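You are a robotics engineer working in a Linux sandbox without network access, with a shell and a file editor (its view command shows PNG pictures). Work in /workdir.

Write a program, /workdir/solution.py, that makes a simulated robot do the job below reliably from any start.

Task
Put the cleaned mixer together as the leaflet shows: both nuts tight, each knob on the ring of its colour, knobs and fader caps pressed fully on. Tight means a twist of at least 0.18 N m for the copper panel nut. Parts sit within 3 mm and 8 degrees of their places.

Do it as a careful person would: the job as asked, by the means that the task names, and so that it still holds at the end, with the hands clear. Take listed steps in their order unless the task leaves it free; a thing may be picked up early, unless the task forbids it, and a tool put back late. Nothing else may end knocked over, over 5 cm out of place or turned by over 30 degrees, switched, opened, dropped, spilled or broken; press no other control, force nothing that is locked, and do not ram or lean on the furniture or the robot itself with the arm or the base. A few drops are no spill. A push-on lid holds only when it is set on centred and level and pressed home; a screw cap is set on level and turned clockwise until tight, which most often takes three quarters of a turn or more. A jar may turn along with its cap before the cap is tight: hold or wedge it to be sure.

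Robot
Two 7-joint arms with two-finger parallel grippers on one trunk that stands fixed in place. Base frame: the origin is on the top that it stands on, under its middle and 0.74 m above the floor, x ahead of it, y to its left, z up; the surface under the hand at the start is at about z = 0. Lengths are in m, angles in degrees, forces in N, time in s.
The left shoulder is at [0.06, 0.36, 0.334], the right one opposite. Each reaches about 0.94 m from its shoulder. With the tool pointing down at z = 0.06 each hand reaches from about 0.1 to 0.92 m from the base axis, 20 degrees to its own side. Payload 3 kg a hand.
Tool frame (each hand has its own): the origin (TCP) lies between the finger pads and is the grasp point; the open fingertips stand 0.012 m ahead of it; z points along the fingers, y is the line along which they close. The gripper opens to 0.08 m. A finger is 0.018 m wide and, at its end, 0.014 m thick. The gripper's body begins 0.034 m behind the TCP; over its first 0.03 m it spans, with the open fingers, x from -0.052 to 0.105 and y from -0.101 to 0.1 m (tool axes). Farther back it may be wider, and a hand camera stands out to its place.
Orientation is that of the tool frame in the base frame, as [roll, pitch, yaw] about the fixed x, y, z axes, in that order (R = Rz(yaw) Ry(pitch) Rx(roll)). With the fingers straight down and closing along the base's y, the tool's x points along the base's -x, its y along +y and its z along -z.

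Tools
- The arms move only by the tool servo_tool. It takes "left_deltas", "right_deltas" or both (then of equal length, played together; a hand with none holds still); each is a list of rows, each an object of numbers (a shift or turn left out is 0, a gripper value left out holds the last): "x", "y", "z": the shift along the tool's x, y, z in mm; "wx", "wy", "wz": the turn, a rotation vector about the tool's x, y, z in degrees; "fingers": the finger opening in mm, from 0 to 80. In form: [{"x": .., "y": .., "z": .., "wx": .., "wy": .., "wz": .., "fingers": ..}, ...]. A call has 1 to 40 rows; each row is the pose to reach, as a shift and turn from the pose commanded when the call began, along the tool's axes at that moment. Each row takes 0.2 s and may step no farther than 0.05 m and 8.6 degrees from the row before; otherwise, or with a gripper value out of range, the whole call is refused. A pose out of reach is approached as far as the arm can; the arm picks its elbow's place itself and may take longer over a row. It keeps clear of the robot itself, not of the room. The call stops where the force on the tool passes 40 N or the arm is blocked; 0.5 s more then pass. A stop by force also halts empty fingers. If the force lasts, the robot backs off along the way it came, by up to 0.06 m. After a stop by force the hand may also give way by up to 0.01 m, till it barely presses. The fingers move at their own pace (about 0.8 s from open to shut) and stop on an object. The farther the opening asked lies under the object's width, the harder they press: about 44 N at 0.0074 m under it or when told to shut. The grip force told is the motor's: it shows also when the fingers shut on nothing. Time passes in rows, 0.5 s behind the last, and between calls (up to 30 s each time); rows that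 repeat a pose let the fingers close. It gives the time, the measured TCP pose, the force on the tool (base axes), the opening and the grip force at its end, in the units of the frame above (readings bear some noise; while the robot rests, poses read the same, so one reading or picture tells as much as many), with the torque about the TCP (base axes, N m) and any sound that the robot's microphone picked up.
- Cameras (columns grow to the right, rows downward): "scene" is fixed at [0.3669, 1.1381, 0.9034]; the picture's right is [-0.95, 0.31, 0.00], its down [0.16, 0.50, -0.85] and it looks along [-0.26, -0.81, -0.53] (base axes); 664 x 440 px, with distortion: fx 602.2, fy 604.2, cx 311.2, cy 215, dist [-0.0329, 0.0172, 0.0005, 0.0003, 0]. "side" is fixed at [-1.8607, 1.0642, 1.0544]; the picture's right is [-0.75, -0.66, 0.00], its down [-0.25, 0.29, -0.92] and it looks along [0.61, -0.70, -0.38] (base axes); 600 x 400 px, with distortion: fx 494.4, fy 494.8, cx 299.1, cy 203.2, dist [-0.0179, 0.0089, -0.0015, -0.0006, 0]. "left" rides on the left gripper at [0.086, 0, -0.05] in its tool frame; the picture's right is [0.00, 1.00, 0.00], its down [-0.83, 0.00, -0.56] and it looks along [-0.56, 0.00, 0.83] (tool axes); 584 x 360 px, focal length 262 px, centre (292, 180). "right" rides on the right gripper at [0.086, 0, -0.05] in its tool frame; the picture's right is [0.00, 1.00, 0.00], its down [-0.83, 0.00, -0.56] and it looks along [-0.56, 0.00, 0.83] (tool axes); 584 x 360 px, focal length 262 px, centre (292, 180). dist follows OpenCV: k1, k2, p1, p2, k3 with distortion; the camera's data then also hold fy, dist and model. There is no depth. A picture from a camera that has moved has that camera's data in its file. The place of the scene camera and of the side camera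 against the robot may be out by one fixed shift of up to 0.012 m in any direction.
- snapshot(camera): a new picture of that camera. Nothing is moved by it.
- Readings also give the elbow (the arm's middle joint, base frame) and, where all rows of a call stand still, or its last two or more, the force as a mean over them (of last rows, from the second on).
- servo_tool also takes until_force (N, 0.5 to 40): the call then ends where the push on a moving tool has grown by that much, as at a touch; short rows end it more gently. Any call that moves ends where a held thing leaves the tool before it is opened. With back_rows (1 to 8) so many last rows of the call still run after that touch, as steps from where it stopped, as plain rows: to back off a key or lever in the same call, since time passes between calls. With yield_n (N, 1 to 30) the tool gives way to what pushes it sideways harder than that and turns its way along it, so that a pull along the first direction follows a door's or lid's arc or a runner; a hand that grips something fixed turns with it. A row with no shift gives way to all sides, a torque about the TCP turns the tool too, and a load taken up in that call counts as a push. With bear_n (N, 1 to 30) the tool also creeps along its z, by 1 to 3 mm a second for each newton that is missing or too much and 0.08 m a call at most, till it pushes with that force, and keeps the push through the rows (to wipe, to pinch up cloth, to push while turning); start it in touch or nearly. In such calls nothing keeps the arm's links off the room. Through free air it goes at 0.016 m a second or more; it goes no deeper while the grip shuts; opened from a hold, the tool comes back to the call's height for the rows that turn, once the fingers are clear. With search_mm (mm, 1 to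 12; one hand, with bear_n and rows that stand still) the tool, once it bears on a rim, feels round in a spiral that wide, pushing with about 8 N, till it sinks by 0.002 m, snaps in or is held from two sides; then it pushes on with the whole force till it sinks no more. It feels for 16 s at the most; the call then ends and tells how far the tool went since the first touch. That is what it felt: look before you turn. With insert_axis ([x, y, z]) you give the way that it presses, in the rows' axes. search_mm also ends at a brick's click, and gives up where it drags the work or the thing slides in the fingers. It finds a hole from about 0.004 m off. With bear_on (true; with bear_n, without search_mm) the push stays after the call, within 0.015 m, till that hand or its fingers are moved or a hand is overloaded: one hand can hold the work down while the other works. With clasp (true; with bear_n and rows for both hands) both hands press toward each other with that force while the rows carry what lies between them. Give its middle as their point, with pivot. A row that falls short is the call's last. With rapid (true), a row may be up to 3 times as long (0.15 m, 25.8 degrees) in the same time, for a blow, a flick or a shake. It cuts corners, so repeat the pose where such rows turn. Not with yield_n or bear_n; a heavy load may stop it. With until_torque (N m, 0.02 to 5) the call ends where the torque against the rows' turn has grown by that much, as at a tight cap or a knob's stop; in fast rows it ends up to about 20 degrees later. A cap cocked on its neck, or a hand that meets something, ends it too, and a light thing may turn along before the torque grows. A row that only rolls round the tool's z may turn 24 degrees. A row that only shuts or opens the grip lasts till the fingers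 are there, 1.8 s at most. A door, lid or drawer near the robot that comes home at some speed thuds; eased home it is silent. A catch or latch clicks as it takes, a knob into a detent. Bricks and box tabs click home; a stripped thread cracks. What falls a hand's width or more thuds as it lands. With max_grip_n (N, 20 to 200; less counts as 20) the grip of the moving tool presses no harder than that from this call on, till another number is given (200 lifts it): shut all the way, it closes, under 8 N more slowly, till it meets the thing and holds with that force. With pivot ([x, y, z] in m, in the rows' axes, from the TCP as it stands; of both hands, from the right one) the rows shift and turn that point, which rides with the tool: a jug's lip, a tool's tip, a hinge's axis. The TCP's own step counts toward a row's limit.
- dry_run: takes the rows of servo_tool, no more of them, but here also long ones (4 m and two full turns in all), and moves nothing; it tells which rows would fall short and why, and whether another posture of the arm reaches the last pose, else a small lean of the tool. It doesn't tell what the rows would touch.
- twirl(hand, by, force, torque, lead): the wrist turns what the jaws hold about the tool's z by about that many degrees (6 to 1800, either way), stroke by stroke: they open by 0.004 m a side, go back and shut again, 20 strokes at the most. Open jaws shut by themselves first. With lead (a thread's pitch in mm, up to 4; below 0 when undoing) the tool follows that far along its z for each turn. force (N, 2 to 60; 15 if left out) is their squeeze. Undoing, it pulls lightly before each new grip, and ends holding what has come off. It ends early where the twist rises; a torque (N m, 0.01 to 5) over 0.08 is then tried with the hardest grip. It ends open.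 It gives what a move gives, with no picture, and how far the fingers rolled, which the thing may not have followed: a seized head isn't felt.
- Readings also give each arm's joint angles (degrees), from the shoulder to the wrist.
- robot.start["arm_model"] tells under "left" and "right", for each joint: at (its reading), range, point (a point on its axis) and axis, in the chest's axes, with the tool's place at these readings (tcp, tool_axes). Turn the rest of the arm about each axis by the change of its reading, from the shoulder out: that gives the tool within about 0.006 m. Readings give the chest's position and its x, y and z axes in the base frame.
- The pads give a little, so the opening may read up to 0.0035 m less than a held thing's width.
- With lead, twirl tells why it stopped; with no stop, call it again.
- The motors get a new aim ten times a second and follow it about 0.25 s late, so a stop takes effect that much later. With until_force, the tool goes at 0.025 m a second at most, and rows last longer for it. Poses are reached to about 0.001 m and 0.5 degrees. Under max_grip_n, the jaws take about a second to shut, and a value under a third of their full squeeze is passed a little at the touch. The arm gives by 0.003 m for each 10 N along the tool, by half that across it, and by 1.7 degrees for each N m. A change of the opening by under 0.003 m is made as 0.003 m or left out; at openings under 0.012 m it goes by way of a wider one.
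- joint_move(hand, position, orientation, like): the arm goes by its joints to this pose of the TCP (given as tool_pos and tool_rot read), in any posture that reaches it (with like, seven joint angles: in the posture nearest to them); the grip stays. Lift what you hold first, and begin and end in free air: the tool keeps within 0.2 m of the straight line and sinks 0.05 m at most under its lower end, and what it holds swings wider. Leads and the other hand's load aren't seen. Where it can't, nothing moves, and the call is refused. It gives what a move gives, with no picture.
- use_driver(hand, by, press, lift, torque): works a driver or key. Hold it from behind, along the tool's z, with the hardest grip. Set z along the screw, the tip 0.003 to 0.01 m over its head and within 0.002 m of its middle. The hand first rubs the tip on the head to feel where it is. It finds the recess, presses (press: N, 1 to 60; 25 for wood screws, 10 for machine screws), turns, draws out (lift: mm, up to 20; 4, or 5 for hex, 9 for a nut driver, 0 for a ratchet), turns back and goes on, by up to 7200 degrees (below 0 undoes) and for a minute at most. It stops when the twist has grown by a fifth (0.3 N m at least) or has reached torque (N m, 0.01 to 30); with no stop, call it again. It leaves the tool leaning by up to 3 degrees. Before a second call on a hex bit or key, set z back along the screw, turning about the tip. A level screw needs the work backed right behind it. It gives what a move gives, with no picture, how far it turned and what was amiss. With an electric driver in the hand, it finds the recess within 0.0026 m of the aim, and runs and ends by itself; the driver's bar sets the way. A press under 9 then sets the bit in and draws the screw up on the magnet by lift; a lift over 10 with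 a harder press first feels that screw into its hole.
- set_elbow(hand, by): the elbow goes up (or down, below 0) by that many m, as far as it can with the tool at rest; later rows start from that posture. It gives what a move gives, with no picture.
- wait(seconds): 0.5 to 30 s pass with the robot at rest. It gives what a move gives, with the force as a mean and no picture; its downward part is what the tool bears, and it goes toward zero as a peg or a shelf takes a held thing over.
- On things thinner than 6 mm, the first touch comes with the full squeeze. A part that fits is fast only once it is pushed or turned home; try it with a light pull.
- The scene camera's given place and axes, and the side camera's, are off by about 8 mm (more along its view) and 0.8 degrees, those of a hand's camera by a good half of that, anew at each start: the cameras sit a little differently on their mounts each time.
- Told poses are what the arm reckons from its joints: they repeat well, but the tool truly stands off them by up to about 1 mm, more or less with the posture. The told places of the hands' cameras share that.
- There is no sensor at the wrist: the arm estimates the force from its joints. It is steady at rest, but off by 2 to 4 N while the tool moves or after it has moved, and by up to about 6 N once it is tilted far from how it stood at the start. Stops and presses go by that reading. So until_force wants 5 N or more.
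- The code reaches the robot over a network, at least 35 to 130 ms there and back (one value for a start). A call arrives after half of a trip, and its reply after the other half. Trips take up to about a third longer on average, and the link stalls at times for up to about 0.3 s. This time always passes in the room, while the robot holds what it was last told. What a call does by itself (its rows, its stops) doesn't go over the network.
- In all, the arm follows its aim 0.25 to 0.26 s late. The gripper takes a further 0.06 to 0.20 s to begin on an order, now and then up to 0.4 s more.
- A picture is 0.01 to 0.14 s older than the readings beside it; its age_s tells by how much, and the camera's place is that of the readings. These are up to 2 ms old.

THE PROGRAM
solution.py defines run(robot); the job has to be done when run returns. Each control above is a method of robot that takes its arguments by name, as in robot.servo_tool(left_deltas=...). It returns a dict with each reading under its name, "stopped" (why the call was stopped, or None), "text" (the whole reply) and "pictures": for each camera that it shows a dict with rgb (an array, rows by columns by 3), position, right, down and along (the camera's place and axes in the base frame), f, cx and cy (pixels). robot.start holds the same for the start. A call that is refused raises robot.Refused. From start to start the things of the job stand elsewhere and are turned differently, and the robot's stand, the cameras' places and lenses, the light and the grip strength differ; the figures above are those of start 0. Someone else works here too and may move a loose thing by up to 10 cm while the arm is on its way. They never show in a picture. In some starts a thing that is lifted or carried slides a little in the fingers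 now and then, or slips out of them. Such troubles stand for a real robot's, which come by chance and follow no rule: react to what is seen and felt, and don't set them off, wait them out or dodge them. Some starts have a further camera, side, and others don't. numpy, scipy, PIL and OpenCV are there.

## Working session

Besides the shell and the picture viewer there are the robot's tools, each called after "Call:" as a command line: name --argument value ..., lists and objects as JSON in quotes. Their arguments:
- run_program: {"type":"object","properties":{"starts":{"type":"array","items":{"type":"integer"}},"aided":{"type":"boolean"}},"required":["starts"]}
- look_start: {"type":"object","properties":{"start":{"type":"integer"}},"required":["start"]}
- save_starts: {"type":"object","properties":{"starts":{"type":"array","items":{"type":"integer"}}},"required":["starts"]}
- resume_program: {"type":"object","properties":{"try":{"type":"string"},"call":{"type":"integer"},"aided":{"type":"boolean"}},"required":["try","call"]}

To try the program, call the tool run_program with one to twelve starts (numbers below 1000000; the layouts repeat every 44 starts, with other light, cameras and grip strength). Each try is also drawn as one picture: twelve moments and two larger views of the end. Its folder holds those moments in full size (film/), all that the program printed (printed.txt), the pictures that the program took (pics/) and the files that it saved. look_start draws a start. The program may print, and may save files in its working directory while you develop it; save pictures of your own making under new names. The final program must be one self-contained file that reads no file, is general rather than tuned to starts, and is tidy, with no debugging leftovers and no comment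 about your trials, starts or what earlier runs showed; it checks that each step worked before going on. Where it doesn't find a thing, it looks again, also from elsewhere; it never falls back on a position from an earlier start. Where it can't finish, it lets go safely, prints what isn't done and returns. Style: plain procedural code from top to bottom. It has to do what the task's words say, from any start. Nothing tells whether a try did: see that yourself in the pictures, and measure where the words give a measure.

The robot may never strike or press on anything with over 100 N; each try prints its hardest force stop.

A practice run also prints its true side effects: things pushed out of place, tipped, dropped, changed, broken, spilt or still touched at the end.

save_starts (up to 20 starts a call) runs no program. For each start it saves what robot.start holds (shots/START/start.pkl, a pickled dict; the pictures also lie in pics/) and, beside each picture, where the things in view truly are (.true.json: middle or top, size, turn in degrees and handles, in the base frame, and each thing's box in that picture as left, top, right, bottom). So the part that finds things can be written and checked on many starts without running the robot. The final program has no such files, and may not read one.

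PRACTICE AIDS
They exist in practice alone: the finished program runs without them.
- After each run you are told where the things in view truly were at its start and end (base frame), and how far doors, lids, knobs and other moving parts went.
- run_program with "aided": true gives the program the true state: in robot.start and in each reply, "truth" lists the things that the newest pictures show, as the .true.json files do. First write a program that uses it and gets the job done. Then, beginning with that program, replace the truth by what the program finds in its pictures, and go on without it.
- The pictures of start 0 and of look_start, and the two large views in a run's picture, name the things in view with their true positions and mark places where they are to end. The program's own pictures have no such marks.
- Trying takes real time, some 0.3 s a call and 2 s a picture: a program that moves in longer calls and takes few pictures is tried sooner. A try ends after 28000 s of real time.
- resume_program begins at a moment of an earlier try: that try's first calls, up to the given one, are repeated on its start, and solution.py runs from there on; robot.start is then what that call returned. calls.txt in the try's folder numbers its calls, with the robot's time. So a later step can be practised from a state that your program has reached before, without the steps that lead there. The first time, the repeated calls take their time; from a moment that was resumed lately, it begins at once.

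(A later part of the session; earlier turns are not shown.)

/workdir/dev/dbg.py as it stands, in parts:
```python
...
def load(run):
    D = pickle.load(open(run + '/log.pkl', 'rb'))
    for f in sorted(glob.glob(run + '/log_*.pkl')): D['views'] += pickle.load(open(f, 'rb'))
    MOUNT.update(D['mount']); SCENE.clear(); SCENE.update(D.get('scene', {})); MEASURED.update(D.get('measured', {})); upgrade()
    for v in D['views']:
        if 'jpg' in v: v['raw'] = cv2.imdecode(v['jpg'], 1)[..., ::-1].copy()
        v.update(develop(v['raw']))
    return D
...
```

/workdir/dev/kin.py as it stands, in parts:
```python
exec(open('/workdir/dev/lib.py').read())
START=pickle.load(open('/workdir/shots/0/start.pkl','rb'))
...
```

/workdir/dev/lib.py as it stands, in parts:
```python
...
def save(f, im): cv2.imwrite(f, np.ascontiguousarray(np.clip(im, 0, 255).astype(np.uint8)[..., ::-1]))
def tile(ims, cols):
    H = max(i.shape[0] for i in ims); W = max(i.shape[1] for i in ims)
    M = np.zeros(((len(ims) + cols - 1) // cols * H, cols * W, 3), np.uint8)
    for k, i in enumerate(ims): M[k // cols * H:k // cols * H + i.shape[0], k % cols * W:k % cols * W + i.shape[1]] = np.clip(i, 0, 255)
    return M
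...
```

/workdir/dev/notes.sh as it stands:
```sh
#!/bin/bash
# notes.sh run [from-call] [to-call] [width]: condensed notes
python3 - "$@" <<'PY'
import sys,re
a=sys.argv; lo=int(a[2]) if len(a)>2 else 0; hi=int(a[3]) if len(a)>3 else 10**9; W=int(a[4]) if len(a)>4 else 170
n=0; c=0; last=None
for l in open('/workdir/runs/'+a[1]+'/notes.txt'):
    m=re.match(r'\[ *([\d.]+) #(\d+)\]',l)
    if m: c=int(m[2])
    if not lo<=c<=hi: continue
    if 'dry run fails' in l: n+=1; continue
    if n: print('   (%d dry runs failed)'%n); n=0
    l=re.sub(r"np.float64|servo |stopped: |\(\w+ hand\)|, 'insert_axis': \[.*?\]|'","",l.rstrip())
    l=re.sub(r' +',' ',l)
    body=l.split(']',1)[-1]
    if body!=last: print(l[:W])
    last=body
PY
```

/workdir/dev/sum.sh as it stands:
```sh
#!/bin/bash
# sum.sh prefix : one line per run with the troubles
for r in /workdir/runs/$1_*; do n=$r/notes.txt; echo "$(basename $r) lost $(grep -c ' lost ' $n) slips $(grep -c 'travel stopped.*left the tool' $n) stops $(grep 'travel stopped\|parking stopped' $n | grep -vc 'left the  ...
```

```bash
cd /workdir; dev/sum.sh 033; for r in 033_start58 033_start50; do for n in $(grep "its limit" runs/$r/notes.txt | sed 's/^[^#]*#\([0-9]*\)\].*/\1/'); do echo "--- $r $n"; dev/notes.sh $r $((n-7)) $((n+3)) 230; done; done
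```

```text
033_start44 lost 0 slips 1 stops 0 nograsp 0 setdown 3 dry 2 jm 4 probes 0 tip 0 limit 0 leant 0 tight 6,6, END [] []
033_start46 lost 1 slips 0 stops 0 nograsp 0 setdown 4 dry 1 jm 9 probes 2 tip 0 limit 0 leant 0 tight 6,6, END [] []
033_start49 lost 1 slips 0 stops 0 nograsp 0 setdown 1 dry 0 jm 9 probes 0 tip 0 limit 0 leant 0 tight 6,6, END [] []
033_start50 lost 0 slips 0 stops 0 nograsp 0 setdown 0 dry 0 jm 9 probes 2 tip 0 limit 1 leant 0 tight 6,6, END [] []
033_start52 lost 1 slips 1 stops 0 nograsp 0 setdown 4 dry 0 jm 11 probes 1 tip 0 limit 0 leant 0 tight 6,6, END [] []
033_start57 lost 0 slips 1 stops 0 nograsp 0 setdown 2 dry 0 jm 8 probes 0 tip 0 limit 0 leant 0 tight 6,6, END [] []
033_start58 lost 1 slips 0 stops 0 nograsp 0 setdown 3 dry 1 jm 8 probes 0 tip 0 limit 2 leant 0 tight 6,6, END [] []
033_start61 lost 1 slips 0 stops 0 nograsp 0 setdown 6 dry 0 jm 13 probes 0 tip 0 limit 0 leant 0 tight 6,6, END [] []
033_start62 lost 0 slips 0 stops 0 nograsp 0 setdown 2 dry 0 jm 13 probes 0 tip 0 limit 0 leant 0 tight 6,6, END [] []
033_start63 lost 1 slips 0 stops 0 nograsp 0 setdown 5 dry 0 jm 8 probes 0 tip 0 limit 0 leant 0 tight 6,6, END [] []
033_start67 lost 0 slips 0 stops 0 nograsp 0 setdown 5 dry 12 jm 16 probes 0 tip 0 limit 0 leant 0 tight 6,6, END [] []
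033_start69 lost 0 slips 0 stops 0 nograsp 0 setdown 4 dry 0 jm 15 probes 0 tip 0 limit 0 leant 0 tight 6,6, END [] []
--- 033_start58 320
[ 727.0 #313] agreement 0.74
[ 727.0 #313] inspect blue (369.7 -238.3 20.3 | yaw -180.0 tilt 90.0)
[ 727.0 #314] grasp blue right (370 -232 28.5 yaw 90 pitch 52) move cost 148 open 28
[ 736.9 #316] agreement 0.87
[ 736.9 #316] inspect blue (369.9 -240.0 21.0 | yaw -14.4 tilt 180.0)
[ 736.9 #317] grasp blue right (370 -234 28.5 yaw 90 pitch 52) move cost 248 open 28
[ 750.4 #320] [right] 2 {} row 2 : the force on the tool passed its limit at 154 N (the readings are from after the stop) pos [ 369.3 -232.7 27.6] F [-0.1, 10.2, -2.3] M [-0.69, -0.01, 0.12] w 0.0156 33.8
[ 750.4 #320] gripped 15.6 for 15.8 33.8 off [-0.64 1.43 -0.88]
[ 751.0 #321] [right] 3 {} row 1 : the force on the tool passed its limit at 121 N (the readings are from after the stop) pos [ 369. -234.4 28.2] F [0.6, 1.9, -2.3] M [-0.12, 0.28, 0.16] w 0.0156 33.7
[ 751.0 #322] set down blue (400 -277 28.8 yaw 90 pitch -28) cost 128
--- 033_start58 321
[ 727.0 #314] grasp blue right (370 -232 28.5 yaw 90 pitch 52) move cost 148 open 28
[ 736.9 #316] agreement 0.87
[ 736.9 #316] inspect blue (369.9 -240.0 21.0 | yaw -14.4 tilt 180.0)
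[ 736.9 #317] grasp blue right (370 -234 28.5 yaw 90 pitch 52) move cost 248 open 28
[ 750.4 #320] [right] 2 {} row 2 : the force on the tool passed its limit at 154 N (the readings are from after the stop) pos [ 369.3 -232.7 27.6] F [-0.1, 10.2, -2.3] M [-0.69, -0.01, 0.12] w 0.0156 33.8
[ 750.4 #320] gripped 15.6 for 15.8 33.8 off [-0.64 1.43 -0.88]
[ 751.0 #321] [right] 3 {} row 1 : the force on the tool passed its limit at 121 N (the readings are from after the stop) pos [ 369. -234.4 28.2] F [0.6, 1.9, -2.3] M [-0.12, 0.28, 0.16] w 0.0156 33.7
[ 751.0 #322] set down blue (400 -277 28.8 yaw 90 pitch -28) cost 128
--- 033_start50 364
[ 853.6 #357] [right] 18 {until_force: 7} row 5 : touch pos [419.2 55.9 84.7] F [-0.5, 0.2, -0.4] M [-0.01, 0.07, 0.07] w 0.015 31.7
[ 853.6 #357] rests at 11.4 [0. 0.]
[ 856.8 #359] [right] 19 {until_force: 7} row 7 : touch pos [417.7 55.7 84.9] F [-0.3, 0.2, -0.8] M [0.12, 0.15, 0.13] w 0.015 32.4
[ 858.3 #360] [right] 17 {until_force: 7} row 5 : touch pos [418. 55.9 84.8] F [-0.3, 0.1, 0.4] M [0.18, 0.09, 0.11] w 0.015 32.1
[ 858.3 #360] rests at 11.5 [1.5 0. ]
[ 863.6 #362] [right] 19 {until_force: 7} row 17 : touch pos [420.7 55.6 73.8] F [-1.2, 0.3, 0.1] M [0.05, -0.08, 0.02] w 0.015 31.8
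[ 863.6 #362] rests at 0.5 [-1.5 0. ]
[ 865.2 #363] [right] 5 {bear_n: 20} None pos [421. 55.8 73.3] F [-6.4, -3.8, 19.9] M [-0.01, -0.04, 0.06] w 0.015 31.9
[ 867.2 #364] [right] 5 {bear_n: 28} row 5 : the force on the tool passed its limit at 43 N (the readings are from after the stop) pos [421.7 55.6 69.3] F [-1.5, 0.8, 0.2] M [-0.06, -0.06, 0.0] w 0.0151 32.5
[ 867.2 #364] text: heard: snap
[ 867.2 #364] pressed to -4.0 [heard: snap]
[ 869.8 #366] CHECKPOINT step8
[ 869.8 #367] grasp cap right (233 -50 27.0 yaw 13 pitch 0) straight cost 11 open 33
```

```bash
cd /workdir && dev/notes.sh 033_start58 300 345 200 | grep -v "face\|agreement"; sed -n '316,326p' runs/033_start58/calls.txt | cut -c1-200; cat > dev/pics.py <<'EOF'
exec(open('/workdir/dev/lib.py').read())
import sys
D=load('runs/'+sys.argv[1]); lo,hi=int(sys.argv[2]),int(sys.argv[3])
vs=[v for v in D['views'] if lo<=v['call']<=hi]
ims=[]
for v in vs:
    im=v['raw'].copy(); cv2.putText(im,'#%d'%v['call'],(5,20),0,0.7,(255,255,0),2); ims.append(im)
save('/tmp/p.png',tile(ims,2)); print([v['call'] for v in vs])
EOF
python3 dev/pics.py 033_start58 312 330
```

```text
[ 692.5 #300] set down blue (370 -237 29.1 yaw -90 pitch -24) cost 110
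[ 720.2 #309] joint_move {hand: left, position: [0.36, 0.62, 0.28]} None pos [360.1 620.3 279.8] F [-1.3, 0.1, -0.2] M [0.06, -0.08, -0.21] w 0.0296 q [-40.3, -22.5, -0.6, 150.4, -0.4, 52.0, -20.7]
[ 722.6 #310] joint_move {hand: right, position: [0.36, -0.62, 0.28]} None pos [ 360.1 -619.9 280.1] F [0.5, 1.0, -0.8] M [-0.25, 0.0, -0.04] w 0.028 q [-40.2, -22.6, -0.6, 150.5, -0.7, 52.0, -20.6]
[ 722.6 #311] grasp blue right (370 -244 28.8 yaw 90 pitch -28) move cost 145 open 28
[ 727.0 #313] inspect blue (369.7 -238.3 20.3 | yaw -180.0 tilt 90.0)
[ 727.0 #314] grasp blue right (370 -232 28.5 yaw 90 pitch 52) move cost 148 open 28
[ 736.9 #316] inspect blue (369.9 -240.0 21.0 | yaw -14.4 tilt 180.0)
[ 736.9 #317] grasp blue right (370 -234 28.5 yaw 90 pitch 52) move cost 248 open 28
[ 750.4 #320] [right] 2 {} row 2 : the force on the tool passed its limit at 154 N (the readings are from after the stop) pos [ 369.3 -232.7 27.6] F [-0.1, 10.2, -2.3] M [-0.69, -0.01, 0.12] w 0.0156 
[ 750.4 #320] gripped 15.6 for 15.8 33.8 off [-0.64 1.43 -0.88]
[ 751.0 #321] [right] 3 {} row 1 : the force on the tool passed its limit at 121 N (the readings are from after the stop) pos [ 369. -234.4 28.2] F [0.6, 1.9, -2.3] M [-0.12, 0.28, 0.16] w 0.0156 33.7
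[ 751.0 #322] set down blue (400 -277 28.8 yaw 90 pitch -28) cost 128
[ 761.1 #325] [right] 16 {until_force: 7} row 16 : touch pos [ 400.2 -277.6 30.6] F [0.4, 1.7, 0.2] M [-0.24, 0.05, 0.01] w 0.0155 33.8
[ 773.3 #330] grasp blue left (400 -267 29.7 yaw -90 pitch -28) move cost 145 open 28
[ 781.1 #333] inspect blue (398.5 -274.4 20.3 | yaw -179.5 tilt 90.0)
[ 781.1 #334] grasp blue left (398 -271 28.8 yaw -90 pitch -28) move cost 146 open 28
[ 789.5 #337] gripped 15.0 for 15.8 34.7 off [0.47 0.07 0.08]
   (1 dry runs failed)
[ 790.7 #340] set down blue (362 -240 28.5 yaw -180 pitch 52) cost 31
[ 801.6 #345] grasp blue left (370 -241 30.1 yaw 180 pitch 0) straight cost 8 open 28
316 737.0 s snapshot
317 744.5 s dry_run
318 745.5 s servo_tool
319 748.8 s servo_tool
320 750.4 s servo_tool
321 751.0 s servo_tool
322 752.7 s dry_run
323 754.0 s servo_tool
324 757.2 s servo_tool
325 761.1 s servo_tool
326 762.2 s servo_tool
[313, 316]
```

View /tmp/p.png

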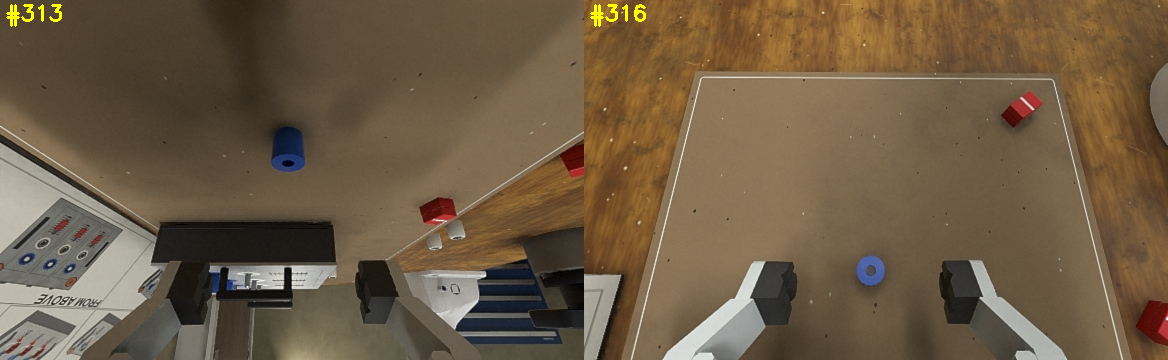

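```bash
cd /workdir && ls && wc -l src/*.py && cat src/60_travel.py
```

```text
dev
old
pics
runs
shots
solution.py
src
src_old1
start0
summ.py
   82 src/10_geo.py
  120 src/20_motion.py
  188 src/30_vision.py
  139 src/40_models.py
  105 src/45_scene.py
  234 src/50_parts.py
  167 src/60_travel.py
  234 src/70_find.py
  207 src/80_handle.py
  157 src/85_large.py
  209 src/90_small.py
   77 src/99_run.py
 1919 total


# ------------------------------------------------------------------ getting about

def lattice(x, y, z, step):
    """Points that fill three ranges in mm."""
    axes = [np.linspace(low, high, int(np.ceil((high - low) / step)) + 1) for low, high in (x, y, z)]
    return np.stack(np.meshgrid(*axes), -1).reshape(-1, 3) * MM


PALM = np.vstack([lattice((-22, 22), (-102, 102), (-34, -34), 8), lattice((-52, -52), (-17, 17), (-82, -45), 10),
                  lattice((-44, -28), (-17, 17), (-45, -45), 10), lattice((30, 100), (-14, 14), (-49, -49), 10),
                  lattice((112, 112), (-14, 14), (-68, -68), 10)] +
                 [lattice((x, x), (-102, 102), (z, z), 12) for x, z in ((-28, -60), (28, -60), (-33, -100), (33, -100))])
FINGER = np.vstack([lattice((-9, 9), (0, 14), (12, 12), 4.7), lattice((-9, 9), (0, 14), (0, 0), 7),
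                    lattice((-10, 10), (5, 19), (-10, -10), 7), lattice((-11, 11), (12, 26), (-20, -20), 7)])
RELAXED = [-41, -23, 0, 150, 0, 52, -21]        # joint angles of a parked arm
TUCKED = [20, -38, -58, 148, -36, 62, 8]        # the same, with its shoulder turned out of the other arm's way
BALL = 0.072 * unit([p for p in lattice((-3, 3), (-3, 3), (-3, 0), 1) if np.abs(p).max() > 2.5 * MM])


def hull(width, kind=None, held=None):
    """Points on the hand, and on the thing that it holds, in the tool's frame."""
    finger = FINGER + (0, width / 2, 0)
    return np.vstack([PALM, finger, finger * (1, -1, 1)] + ([apply(held, p) for p in BODY[kind]] if kind else []))


def wrist_points(hand, T):
    """The middles of the last joint and of the wrist, and how far the wrist is from the shoulder."""
    shoulder, back = np.array([0.06, 0.36 * SIDE[hand], 0.334]), apply(T, (0, 0, -0.207))
    wrist = back + 0.088 * unit(np.cross(T[:3, 2], np.cross(shoulder - back, T[:3, 2])))
    return back, wrist, norm(wrist - shoulder)


def clearance(hand, T, points, heights):
    back, wrist, _ = wrist_points(hand, T)
    return headroom(heights, np.vstack([apply(T, points), back + BALL, wrist + BALL]))


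def strain(hand, T):
    """How awkward the pose is for the arm: 0 for easy, 1 and more for hopeless."""
    (back, _, stretch), hand_points = wrist_points(hand, T), apply(T, PALM)
    column = min(norm(from_shoulder(h, hand_points.T).T).min() for h in HANDS)
    return max(0, (0.27 - stretch) / 0.08, (stretch - 0.66) / 0.05, (0.115 - column) / 0.022, (0.16 - back[0]) / 0.055,
               (abs(wrist_at(hand, T) + 45) - 120) / 35)


def kept_out(hand, T):
    """The pose pushed away from both arms' columns, to where the tool can turn as it likes."""
    for column, least in ((OTHER[hand], 0.24), (hand, 0.33)):
        out = from_shoulder(column, T[:3, 3])
        T = pose((*(unit(out) * max(0, least - norm(out))), 0)) @ T
    return T


def route(hand, start, goal, points, heights, margin=0.014):
    """Poses from above the start to above the goal that pass round the columns and over everything else."""
    keys = [start]
    if np.greater(gap(start, goal), (0.08, 20)).any():
        keys += [kept_out(hand, T) for T in path(hand, kept_out(hand, start), [kept_out(hand, goal)], 0.035)]
        keys.insert(1, kept_out(hand, start))
    poses = [start]
    for key in keys[1:] + [goal]:
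        if np.greater(gap(poses[-1], key), (2 * MM, 1)).any() or key is goal:
            poses += path(hand, poses[-1], [key], 0.035)
    levels = np.array([T[2, 3] + margin - clearance(hand, T, points, heights) for T in poses])
    levels = [max(levels[max(0, k - 2):k + 3].max(), T[2, 3]) for k, T in enumerate(poses)]
    return [raised(T, z - T[2, 3]) for T, z in zip(poses, levels)]


def skyline(without=None):
    """The height map for travel: generous, and above any loose part that has not been seen."""
    return np.maximum(relief(0.014, [without]), 0.04)


def back_away(robot, hand):
    """Frees a hand that has stopped short: upwards, outwards from a column that is near, or else upright and forwards."""
    out = min((from_shoulder(h, tool(hand)[:3, 3]) for h in HANDS), key=norm)
    stuck = rise(robot, hand, 0.03)
    if norm(out) < 0.28:
        stuck = move(robot, {hand: pose((*(0.06 * unit(out)), 0.01)) @ tool(hand)}, 0.005, until_force=10)
    if stuck:
        upright = downward(tool(hand)[:3, 3] + (0.03, 0, 0.02), lean_and_roll(tool(hand))[1])
        move(robot, {hand: upright}, 0.005, until_force=10)


def park_pose(hand):
    return downward((0.36, 0.62 * SIDE[hand], 0.28), 20 * SIDE[hand])


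def is_parked(hand):
    return gap(tool(hand), park_pose(hand))[0] < 0.08


def off_posture(hand, joints):
    return np.abs(np.subtract(NOW[hand + '_joint angles'], joints)).max() > 30


def unwind(robot, hand, joints):
    """Takes the arm by its joints to its parking place, in that posture."""
    goal = park_pose(hand)
    angles = Rotation.from_matrix(goal[:3, :3]).as_euler('xyz', degrees=True)
    try:
        NOW.update(robot.joint_move(hand=hand, position=goal[:3, 3].tolist(), orientation=angles.tolist(), like=joints))
    except robot.Refused:
        pass


def park(robot, hand):
    """Takes the hand out of the way; tells whether it got there."""
    for attempt in range(4):
        if is_parked(hand):
            break
        poses = route(hand, tool(hand), park_pose(hand), hull(opening(hand)), skyline())
        if move(robot, {hand: raised(poses[0], 0.02)}, 0.025) or move(robot, {hand: poses[1:]}, 0.045):
            note('parking stopped', hand, show(tool(hand)))
            back_away(robot, hand)
            if attempt and not rise(robot, hand, max(0, 0.2 - tool(hand)[2, 3])):
                unwind(robot, hand, RELAXED)
        elif off_posture(hand, RELAXED):
            unwind(robot, hand, RELAXED)
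    return is_parked(hand)


def make_way(robot, hand, goals):
    """Gets the other arm out of this hand's way to the goals; tells whether it is."""
    other = OTHER[hand]
    if not park(robot, other):
        return False
    if min(norm(from_shoulder(other, T[:3, 3])) for T in goals) < 0.25 and off_posture(other, TUCKED):
        unwind(robot, other, TUCKED)
    if is_parked(hand) and off_posture(hand, RELAXED):
        unwind(robot, hand, RELAXED)
    return True


def travel(robot, hand, goal, thing=None, held=None, fingers=None):
    """Takes the hand to the goal, or straight above it; returns why it stopped short, or None."""
    if not make_way(robot, hand, [goal]):
        return 'the other arm is in the way'
    kind = thing and thing['kind']
    margin = {'panel': 0.04, 'card': 0.022}.get(kind, 0.014)        # a long thing may tip in the fingers on the way
    poses = route(hand, tool(hand), goal, hull(max(opening(hand), fingers or 0), kind, held), skyline(thing), margin)
    stop = poses[0][2, 3] > tool(hand)[2, 3] + 8 * MM and move(robot, {hand: poses[0]}, 0.025)
    stop = stop or move(robot, {hand: poses[1:]}, 0.04, fingers)
    if stop: note('travel stopped', hand, short(stop), show(tool(hand)), 'goal', show(goal))
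    if stop:
        back_away(robot, hand)
    return stop or None


def can_follow(robot, hand, stops):
    """Whether the arm can go from stop to stop, coming down to each from above and rising from it again."""
    if not make_way(robot, hand, stops):
        return False
    poses, start, heights = [], tool(hand), skyline()
    for stop in stops:
        way = route(hand, start, raised(stop, 0.06), hull(0.04), heights)
        poses += way[:-1:int(np.ceil(len(way) / (40 // len(stops) - 4)))] + [way[-1]]
        poses += [raised(stop, height) for height in (0.03, 0, 0.075)]
        start = poses[-1]
    try:
        reply = robot.dry_run(**{hand + '_deltas': rows_for(hand, poses)})
    except robot.Refused:
        return False
    if 'every row' not in reply['text']: note('  dry run fails', hand, [show(T) for T in stops], extra_text(reply)[:150])
    return 'every row' in reply['text']
```

```bash
cd /workdir && cat src/80_handle.py && cat src/20_motion.py
```

```text
# ------------------------------------------------------------------ taking hold and letting go

PITCHES = np.array([0, 15, -15, 25, -24, 34, -28, 41, 45, 48, 52])
PITCHED = np.array([downward((0, 0, 0), 0, pitch)[:3, :3] for pitch in PITCHES])
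FLAT_PITCHES = (-29, -32, 48, 50, 52, 55, 58)
SYMMETRY = {'card': 360, 'panel': 360, 'nut': 5, 'blue': 5, 'white': 5, 'cap': 180}
STROKE = 90     # degrees that a nut is turned at a time


def tool_at_seat(hand, kind, held, seat):
    options = [seat @ pose(rot=turn('z', angle)) @ inv(held) for angle in range(0, 360, SYMMETRY[kind])]
    wanted = yaw_of(seat) + (STROKE / 2 if kind == 'nut' else 0)
    return min(options, key=lambda T: abs(wrap(lean_and_roll(T)[1] - wanted)) + 0.1 * abs(wrist_at(hand, T) + 45))


def set_down_costs(kind, held):
    """For each pitch of the tool: how far from upright the held part would come to rest, as a cost."""
    turns = PITCHED @ held[:3, :3]
    leaning, quarters = lean(kind, turns), np.round(np.arccos(np.clip(turns[:, 2, 2], -1, 1)) / (np.pi / 2))
    return np.where(leaning < 25, 100 * quarters + 2 * leaning + 0.2 * np.abs(PITCHES), 1000)


def large_grasps(thing):
    """A card is held by its middle pot, or by that pot's shaft where there is little room, and the panel by a handle."""
    if thing['kind'] == 'card':
        holds = [(abs(pitch) * 2 + yaw / 20, 14, 30, downward((WHITE_X * MM, 0, (15 + abs(pitch) / 8) * MM), yaw, pitch))
                 for yaw in (0, 180) for pitch in (0, 14, -14)]
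        holds += [(150 + abs(yaw) / 4, 5.5, 18, downward((WHITE_X * MM, 0, 27 * MM), yaw)) for yaw in range(-180, 180, 30)]
    else:
        holds = [(yaw / 4 - y / 10, 9, 30, downward((0, y * MM, 24 * MM), yaw)) for yaw in (0, 180) for y in (92.5, -92.5)]
    return [{'cost': cost, 'tool': thing['pose'] @ hold, 'held': inv(hold), 'width': width * MM, 'opening': span * MM,
             'lift': 0.5 * MM, 'straight': True} for cost, width, span, hold in holds]


def highest_hold(kind, T, gripped):
    """How far the tool can be raised from T with the pads still on two opposite sides of the part."""
    held, lifts = inv(T) @ gripped, np.arange(26) * MM
    facing = SKIN[kind][:, 3:6] @ held[1, :3]
    sides = [apply(held, SKIN[kind][side * facing > 0.8, :3]) - lifts[:, None, None] * T[2, :3] for side in (-1, 1)]
    depths = [np.minimum(0.012 - p[..., 2], 0.009 - np.abs(p[..., 0])).max(1) for p in sides]
    return lifts[np.min(depths, 0) > 3.5 * MM].max(initial=-1)


def small_grasps(part):
    """Straight from above, the part can be put on at once; held in any other way, it is first stood up elsewhere.
    The last resort, close to an arm's column, is a very flat hand that takes it with the fingertips alone."""
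    kind, P, grasps = part['kind'], part['pose'], []
    axis = P[:3, np.argmin(np.abs(P[2, :3])) if kind == 'cap' else 2]
    first = np.degrees(np.arctan2(axis[1], axis[0])) if abs(axis[2]) < 0.95 else 0
    for yaw in first + np.arange(0, 360, 15):
        across = turn('z', yaw)[:, 1]
        gripped = squared(kind, P, across)
        skew = gap(P, gripped)[1]
        span, width = (np.ptp(SKIN[kind][:, :3] @ (across @ T[:3, :3])) for T in (P, gripped))
        for pitch, flat in [(pitch, False) for pitch in PITCHES if skew < 35] + [(pitch, True) for pitch in FLAT_PITCHES]:
            middle = downward(P[:3, 3], yaw, pitch) @ pose((0, 0, -7.5 * MM))
            later = set_down_costs(kind, inv(middle) @ gripped)[(PITCHES > -28) & (PITCHES < 52)].min()
            for shift, play in ((0, 11), (0, 6), (4, 9), (-4, 9), (8, 9), (-8, 9)):
                T = middle @ pose((shift * MM, 0, 0))
                straight = tilt_of(P) < 5 and skew < 5 and pitch == 0 and shift == 0
                cost = 4 * (11 - play) + (0.5 * width / MM if straight else 100 + later + 0.3 * abs(pitch) + 1.5 * skew + 0.75 * shift ** 2)
                lift = P[2, 3] - 1.5 * MM - apply(T, FINGER)[:, 2].min()
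                if flat:
                    cost, lift = cost + 250, highest_hold(kind, T, gripped)
                grasps.append({'cost': cost, 'tool': T, 'held': inv(T) @ gripped, 'width': width - MM, 'opening': span + play * MM,
                               'lift': lift, 'straight': straight})
    return grasps


def effort(hand, T):
    """The cost of taking that hand to T."""
    return 50 * strain(hand, T) + 8 * is_parked(hand) + 0.08 * abs(wrist_at(hand, T) - wrist_at(hand, tool(hand))) + \
        0.1 * gap(tool(hand), T)[1] * (norm((tool(hand) - T)[:2, 3]) < 0.04)


def first_feasible(robot, options, thing, seat=None):
    """The cheapest option that has room and that the arm can follow. An option may be lifted a little for room."""
    heights, failed = relief(2 * MM, [thing]), thing.setdefault('failed', [])
    ranked = [(option['cost'] + effort(hand, option['tool']), hand, option) for option in options if option['cost'] < 1000 for hand in option.get('hands', HANDS)]
    tries = 0
    for _, hand, option in sorted(ranked, key=lambda r: r[0]):
        points = hull(option['opening'])
        lift = max(0, 2 * MM - clearance(hand, option['tool'], points, heights))
        stops = [raised(option['tool'], lift)]
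        alike = [T for h, T in failed if h == hand and np.less(gap(T, stops[0]), (0.015, 8)).all()]
        if lift > option['lift'] or any(strain(hand, stops[0]) > strain(hand, T) - 0.1 for T in alike):
            continue
        if seat is not None and option['straight']:
            stops.append(tool_at_seat(hand, thing['kind'], option['held'], seat))
            if clearance(hand, stops[1], points, heights) < 0 and thing['kind'] in ('card', 'panel'):
                continue
        if max(strain(hand, T) for T in stops) >= 1:
            continue
        if can_follow(robot, hand, stops):
            return dict(option, hand=hand, tool=stops[0], held=inv(stops[0]) @ option['tool'] @ option['held'])
        failed.append((hand, stops[0]))
        tries += 1
        if tries > 80:
            break
    return None


def pick_up(robot, thing, seat):
    """Takes hold of the thing. Gives the grasp, or else why not: 'blocked', 'gone' or 'missed'."""
    looked, empty = None, False
    for _ in range(6):
        grasp = first_feasible(robot, (small_grasps if thing['kind'] in SKIN else large_grasps)(thing), thing, seat)
        if grasp is None:
            note('no grasp for', thing['kind'], show(thing['pose']))
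            return 'blocked'
        hand, T = grasp['hand'], grasp['tool']
        note('grasp', thing['kind'], hand, describe(T), 'straight' if grasp['straight'] else 'move', 'cost %d' % grasp['cost'], 'open %.0f' % (grasp['opening'] / MM))
        if looked != hand or norm((tool(hand) - T)[:2, 3]) > 0.03 or gap(tool(hand), T)[1] > 32:
            if travel(robot, hand, raised(T, 0.06), fingers=0.06):
                thing['failed'].append((hand, T))
            elif inspect(robot, hand, thing):
                looked = hand
            else:
                return 'gone'
            continue
        move(robot, {hand: raised(T, tool(hand)[2, 3] - T[2, 3])}, 0.02, grasp['opening'])
        if lower(robot, hand, T, 0.005) < 3 * MM and norm((tool(hand) - T)[:2, 3]) < 3 * MM:
            actual = inv(tool(hand)) @ T @ grasp['held']
            actual[1, 3] = grasp['held'][1, 3]
            grip(robot, hand, 0)
            note('gripped %.1f for %.1f' % (opening(hand) / MM, grasp['width'] / MM), NOW[hand + '_gripper_force'], 'off', (tool(hand) - T)[:3, 3] / MM)
            if abs(opening(hand) - grasp['width']) < 2.5 * MM:
                return dict(grasp, held=actual)
            if not grasp['straight'] and grasp['width'] - 8 * MM < opening(hand) < grasp['opening'] - 3 * MM:
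                return dict(grasp, held=actual, width=opening(hand))
            empty = not holding(hand)
            grip(robot, hand, grasp['opening'])
        else:
            thing['failed'].append((hand, T))
        rise(robot, hand, 0.06)
        if empty:
            return 'gone'
        looked = None
    return 'missed'


def carry(robot, grasp, thing, goal):
    """Takes the held thing to above the tool's goal; tells whether it got there."""
    for _ in range(2):
        stop = travel(robot, grasp['hand'], goal, thing, grasp['held'])
        if not stop or not still_held(robot, grasp):
            break
    return not stop and still_held(robot, grasp)


def still_held(robot, grasp):
    if abs(opening(grasp['hand']) - grasp['width']) > 2.5 * MM:
        NOW.update(robot.wait(seconds=0.5))
    return holding(grasp['hand'])


def let_go(robot, grasp, play=9 * MM):
    hand = grasp['hand']
    grip(robot, hand, opening(hand) + play, max_grip_n=200)
    rise(robot, hand, 0.045)


def free_places(part, room, radius):
    """Places on the board near the part, with that much room round them and that far from the arms' columns."""
    free = cv2.distanceTransform(np.uint8(relief(without=[part]) < BOARD_Z + 3 * MM), cv2.DIST_L2, 3) * MM
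    places = apply(SCENE['board'], lattice((-165, 45), (-360, 360), (0, 0), 30))
    column = np.min([norm(from_shoulder(hand, places.T).T) for hand in HANDS], 0)
    costs = 100 * norm(places - part['pose'][:3, 3]) + 1500 * (np.maximum(room - ground(free, places), 0) + np.maximum(radius - column, 0))
    return [(costs[k], places[k]) for k in np.argsort(costs)[:8]]


def set_down(robot, grasp, part):
    """Puts a small part down where there is room, as near to upright as the hand can turn it."""
    hand, held, kind, options = grasp['hand'], grasp['held'], part['kind'], []
    rise(robot, hand, 0.04)
    for pitch, cost in zip(PITCHES, set_down_costs(kind, held)):
        for place_cost, place in free_places(part, *((0.13, 0.33) if cost > 90 or abs(pitch) > 30 else (0.06, 0.3))) if cost < 1000 else ():
            for yaw in range(-180, 180, 30):
                T = downward((0, 0, 0), yaw, pitch)
                offset = np.r_[(T @ held)[:2, 3], apply(T @ held, BODY[kind][0])[:, 2].min()]
                options.append({'cost': cost + 0.3 * place_cost, 'tool': pose(np.r_[place[:2], BOARD_Z] - offset) @ T, 'held': held,
                                'opening': opening(hand) + 0.014, 'lift': 5 * MM, 'hands': [hand]})
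    part['failed'] = []
    for _ in range(3):
        option = holding(hand) and first_feasible(robot, options, part)
        if option:
            note('set down', kind, describe(option['tool']), 'cost %d' % option['cost'])
            if carry(robot, grasp, part, raised(option['tool'], 0.03)):
                lower(robot, hand, option['tool'], 0.003, 0.5 * MM)
                break
            part['failed'].append((hand, option['tool']))
    else:
        put_under(robot, grasp, part)
    part.update(pose=squared(kind, tool(hand) @ held, UP), views=[], failed=[], sure=1, handled=True)
    arrived = holding(hand)
    let_go(robot, grasp, 0.014)
    return arrived


def put_under(robot, grasp, thing):
    """Lowers a held thing straight down till it rests on something."""
    hand = grasp['hand']
    if holding(hand):
        T = tool(hand)
        lower(robot, hand, raised(T, -apply(T, hull(opening(hand), thing['kind'], grasp['held']))[:, 2].min()), 0.003)
# ------------------------------------------------------------------ arms

DOWN = np.diag([-1.0, 1.0, -1.0])
NOW = {}        # newest readings
HEARD = []      # sounds so far


def tool(hand):
    return pose(NOW[hand + '_tool_pos'], turn('xyz', NOW[hand + '_tool_rot']))


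def opening(hand):
    return NOW[hand + '_gripper_width']


def downward(xyz, yaw, pitch=0):
    """Tool pose with the fingers down; a positive pitch raises the camera's side."""
    return pose(xyz, turn('z', yaw) @ turn('y', pitch) @ DOWN)


def from_shoulder(hand, xyz):
    return np.array([xyz[0] - 0.06, xyz[1] - 0.36 * SIDE[hand]])


def bearing(hand, xyz):
    x, y = from_shoulder(hand, xyz)
    return np.degrees(np.arctan2(y, x))


def lean_and_roll(T):
    lean = swing(-UP, T[:3, 2])
    return lean, yaw_of(spin(-lean) @ T[:3, :3] @ DOWN)


def wrist_at(hand, T):
    """About where the last joint stands with the tool at T."""
    return wrap(SIDE[hand] * (lean_and_roll(T)[1] - bearing(hand, T[:3, 3])) + 45) - 45


def path(hand, start, goals, step):
    """Poses from the start through the goals, rolling the way that the wrist's range allows."""
    poses = []
    for goal in goals:
        (lean0, roll0), (lean1, _) = lean_and_roll(start), lean_and_roll(goal)
        roll = SIDE[hand] * (wrist_at(hand, goal) - wrist_at(hand, start))
        roll += bearing(hand, goal[:3, 3]) - bearing(hand, start[:3, 3])
        shift = goal[:3, 3] - start[:3, 3]
        angle = np.hypot(roll, np.degrees(norm(lean1 - lean0)))
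        count = int(np.ceil(max(norm(shift) / step, angle / min(7.5, 400 * step), 1) - 0.02))
        for s in np.arange(1, count + 1) / count:
            rot = spin(lean0 + s * (lean1 - lean0)) @ turn('z', roll0 + s * roll) @ DOWN
            poses.append(pose(start[:3, 3] + s * shift, rot))
        start = goal
    return poses


def rows_for(hand, poses, **extra):
    rows, vector = [], np.zeros(3)
    for T in poses:
        d = six_of(inv(tool(hand)) @ T)
        vector = min((d[3:], d[3:] - 2 * np.pi * unit(d[3:])), key=lambda v: norm(v - vector))
        rows.append(dict(zip(('x', 'y', 'z', 'wx', 'wy', 'wz'), np.r_[d[:3] / MM, np.degrees(vector)].tolist()), **extra))
    return rows


def servo(robot, rows, **options):
    reply = robot.servo_tool(**{hand + '_deltas': r for hand, r in rows.items()}, **options)
    NOW.update(reply)
    HEARD.extend(line for line in reply['text'].splitlines() if line.startswith('heard'))
    trace(rows, options, reply)
    return reply


def move(robot, goals, step=0.04, fingers=None, **options):
    """Takes each hand through its goals; returns why it stopped short, or None."""
    paths = {hand: path(hand, tool(hand), g if isinstance(g, list) else [g], step) for hand, g in goals.items()}
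    length = max(len(p) for p in paths.values()) + 1
    paths = {hand: p + p[-1:] * (length - len(p)) for hand, p in paths.items()}
    extra = {} if fingers is None else {'fingers': float(fingers / MM)}
    chunk = int(np.ceil(length / np.ceil(length / (22 if step > 0.01 else 40))))
    for first in range(0, length, chunk):
        parts = {hand: p[first:first + chunk] for hand, p in paths.items()}
        reply = servo(robot, {hand: rows_for(hand, p, **extra) for hand, p in parts.items()}, **options)
        if reply['stopped']:
            return reply['stopped']
        if 'out of reach' in reply['text'] and any(np.greater(gap(tool(hand), p[-1]), (2 * MM, 1.5)).any()
                                                   for hand, p in parts.items()):
            return 'out of reach'
    return None


def settle(robot, hand, T):
    """Moves to T, and makes up for what is left over."""
    stop = move(robot, {hand: T}, 0.02)
    if not stop and np.greater(gap(tool(hand), T), (0.35 * MM, 0.25)).any():
        stop = move(robot, {hand: T})
    return stop


def grip(robot, hand, width, **options):
    servo(robot, {hand: [{'fingers': float(width / MM)}] * 2}, **options)


def rise(robot, hand, height):
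    return move(robot, {hand: raised(tool(hand), height)}, 0.02)


def lower(robot, hand, T, step, beyond=0.0):
    """Lowers the tool to T, and beyond, till it touches something; gives how high above T it ended."""
    for _ in range(3):
        before = tool(hand)[2, 3]
        stop = move(robot, {hand: raised(T, -beyond)}, step, until_force=7)
        height = tool(hand)[2, 3] - T[2, 3]
        if not stop or 'its limit' in stop or 'blocked' in stop or height < 2.5 * MM or before - tool(hand)[2, 3] < 1.5 * MM:
            break
    return height


def holding(hand):
    return opening(hand) > 4 * MM and NOW[hand + '_gripper_force'] > 8
```

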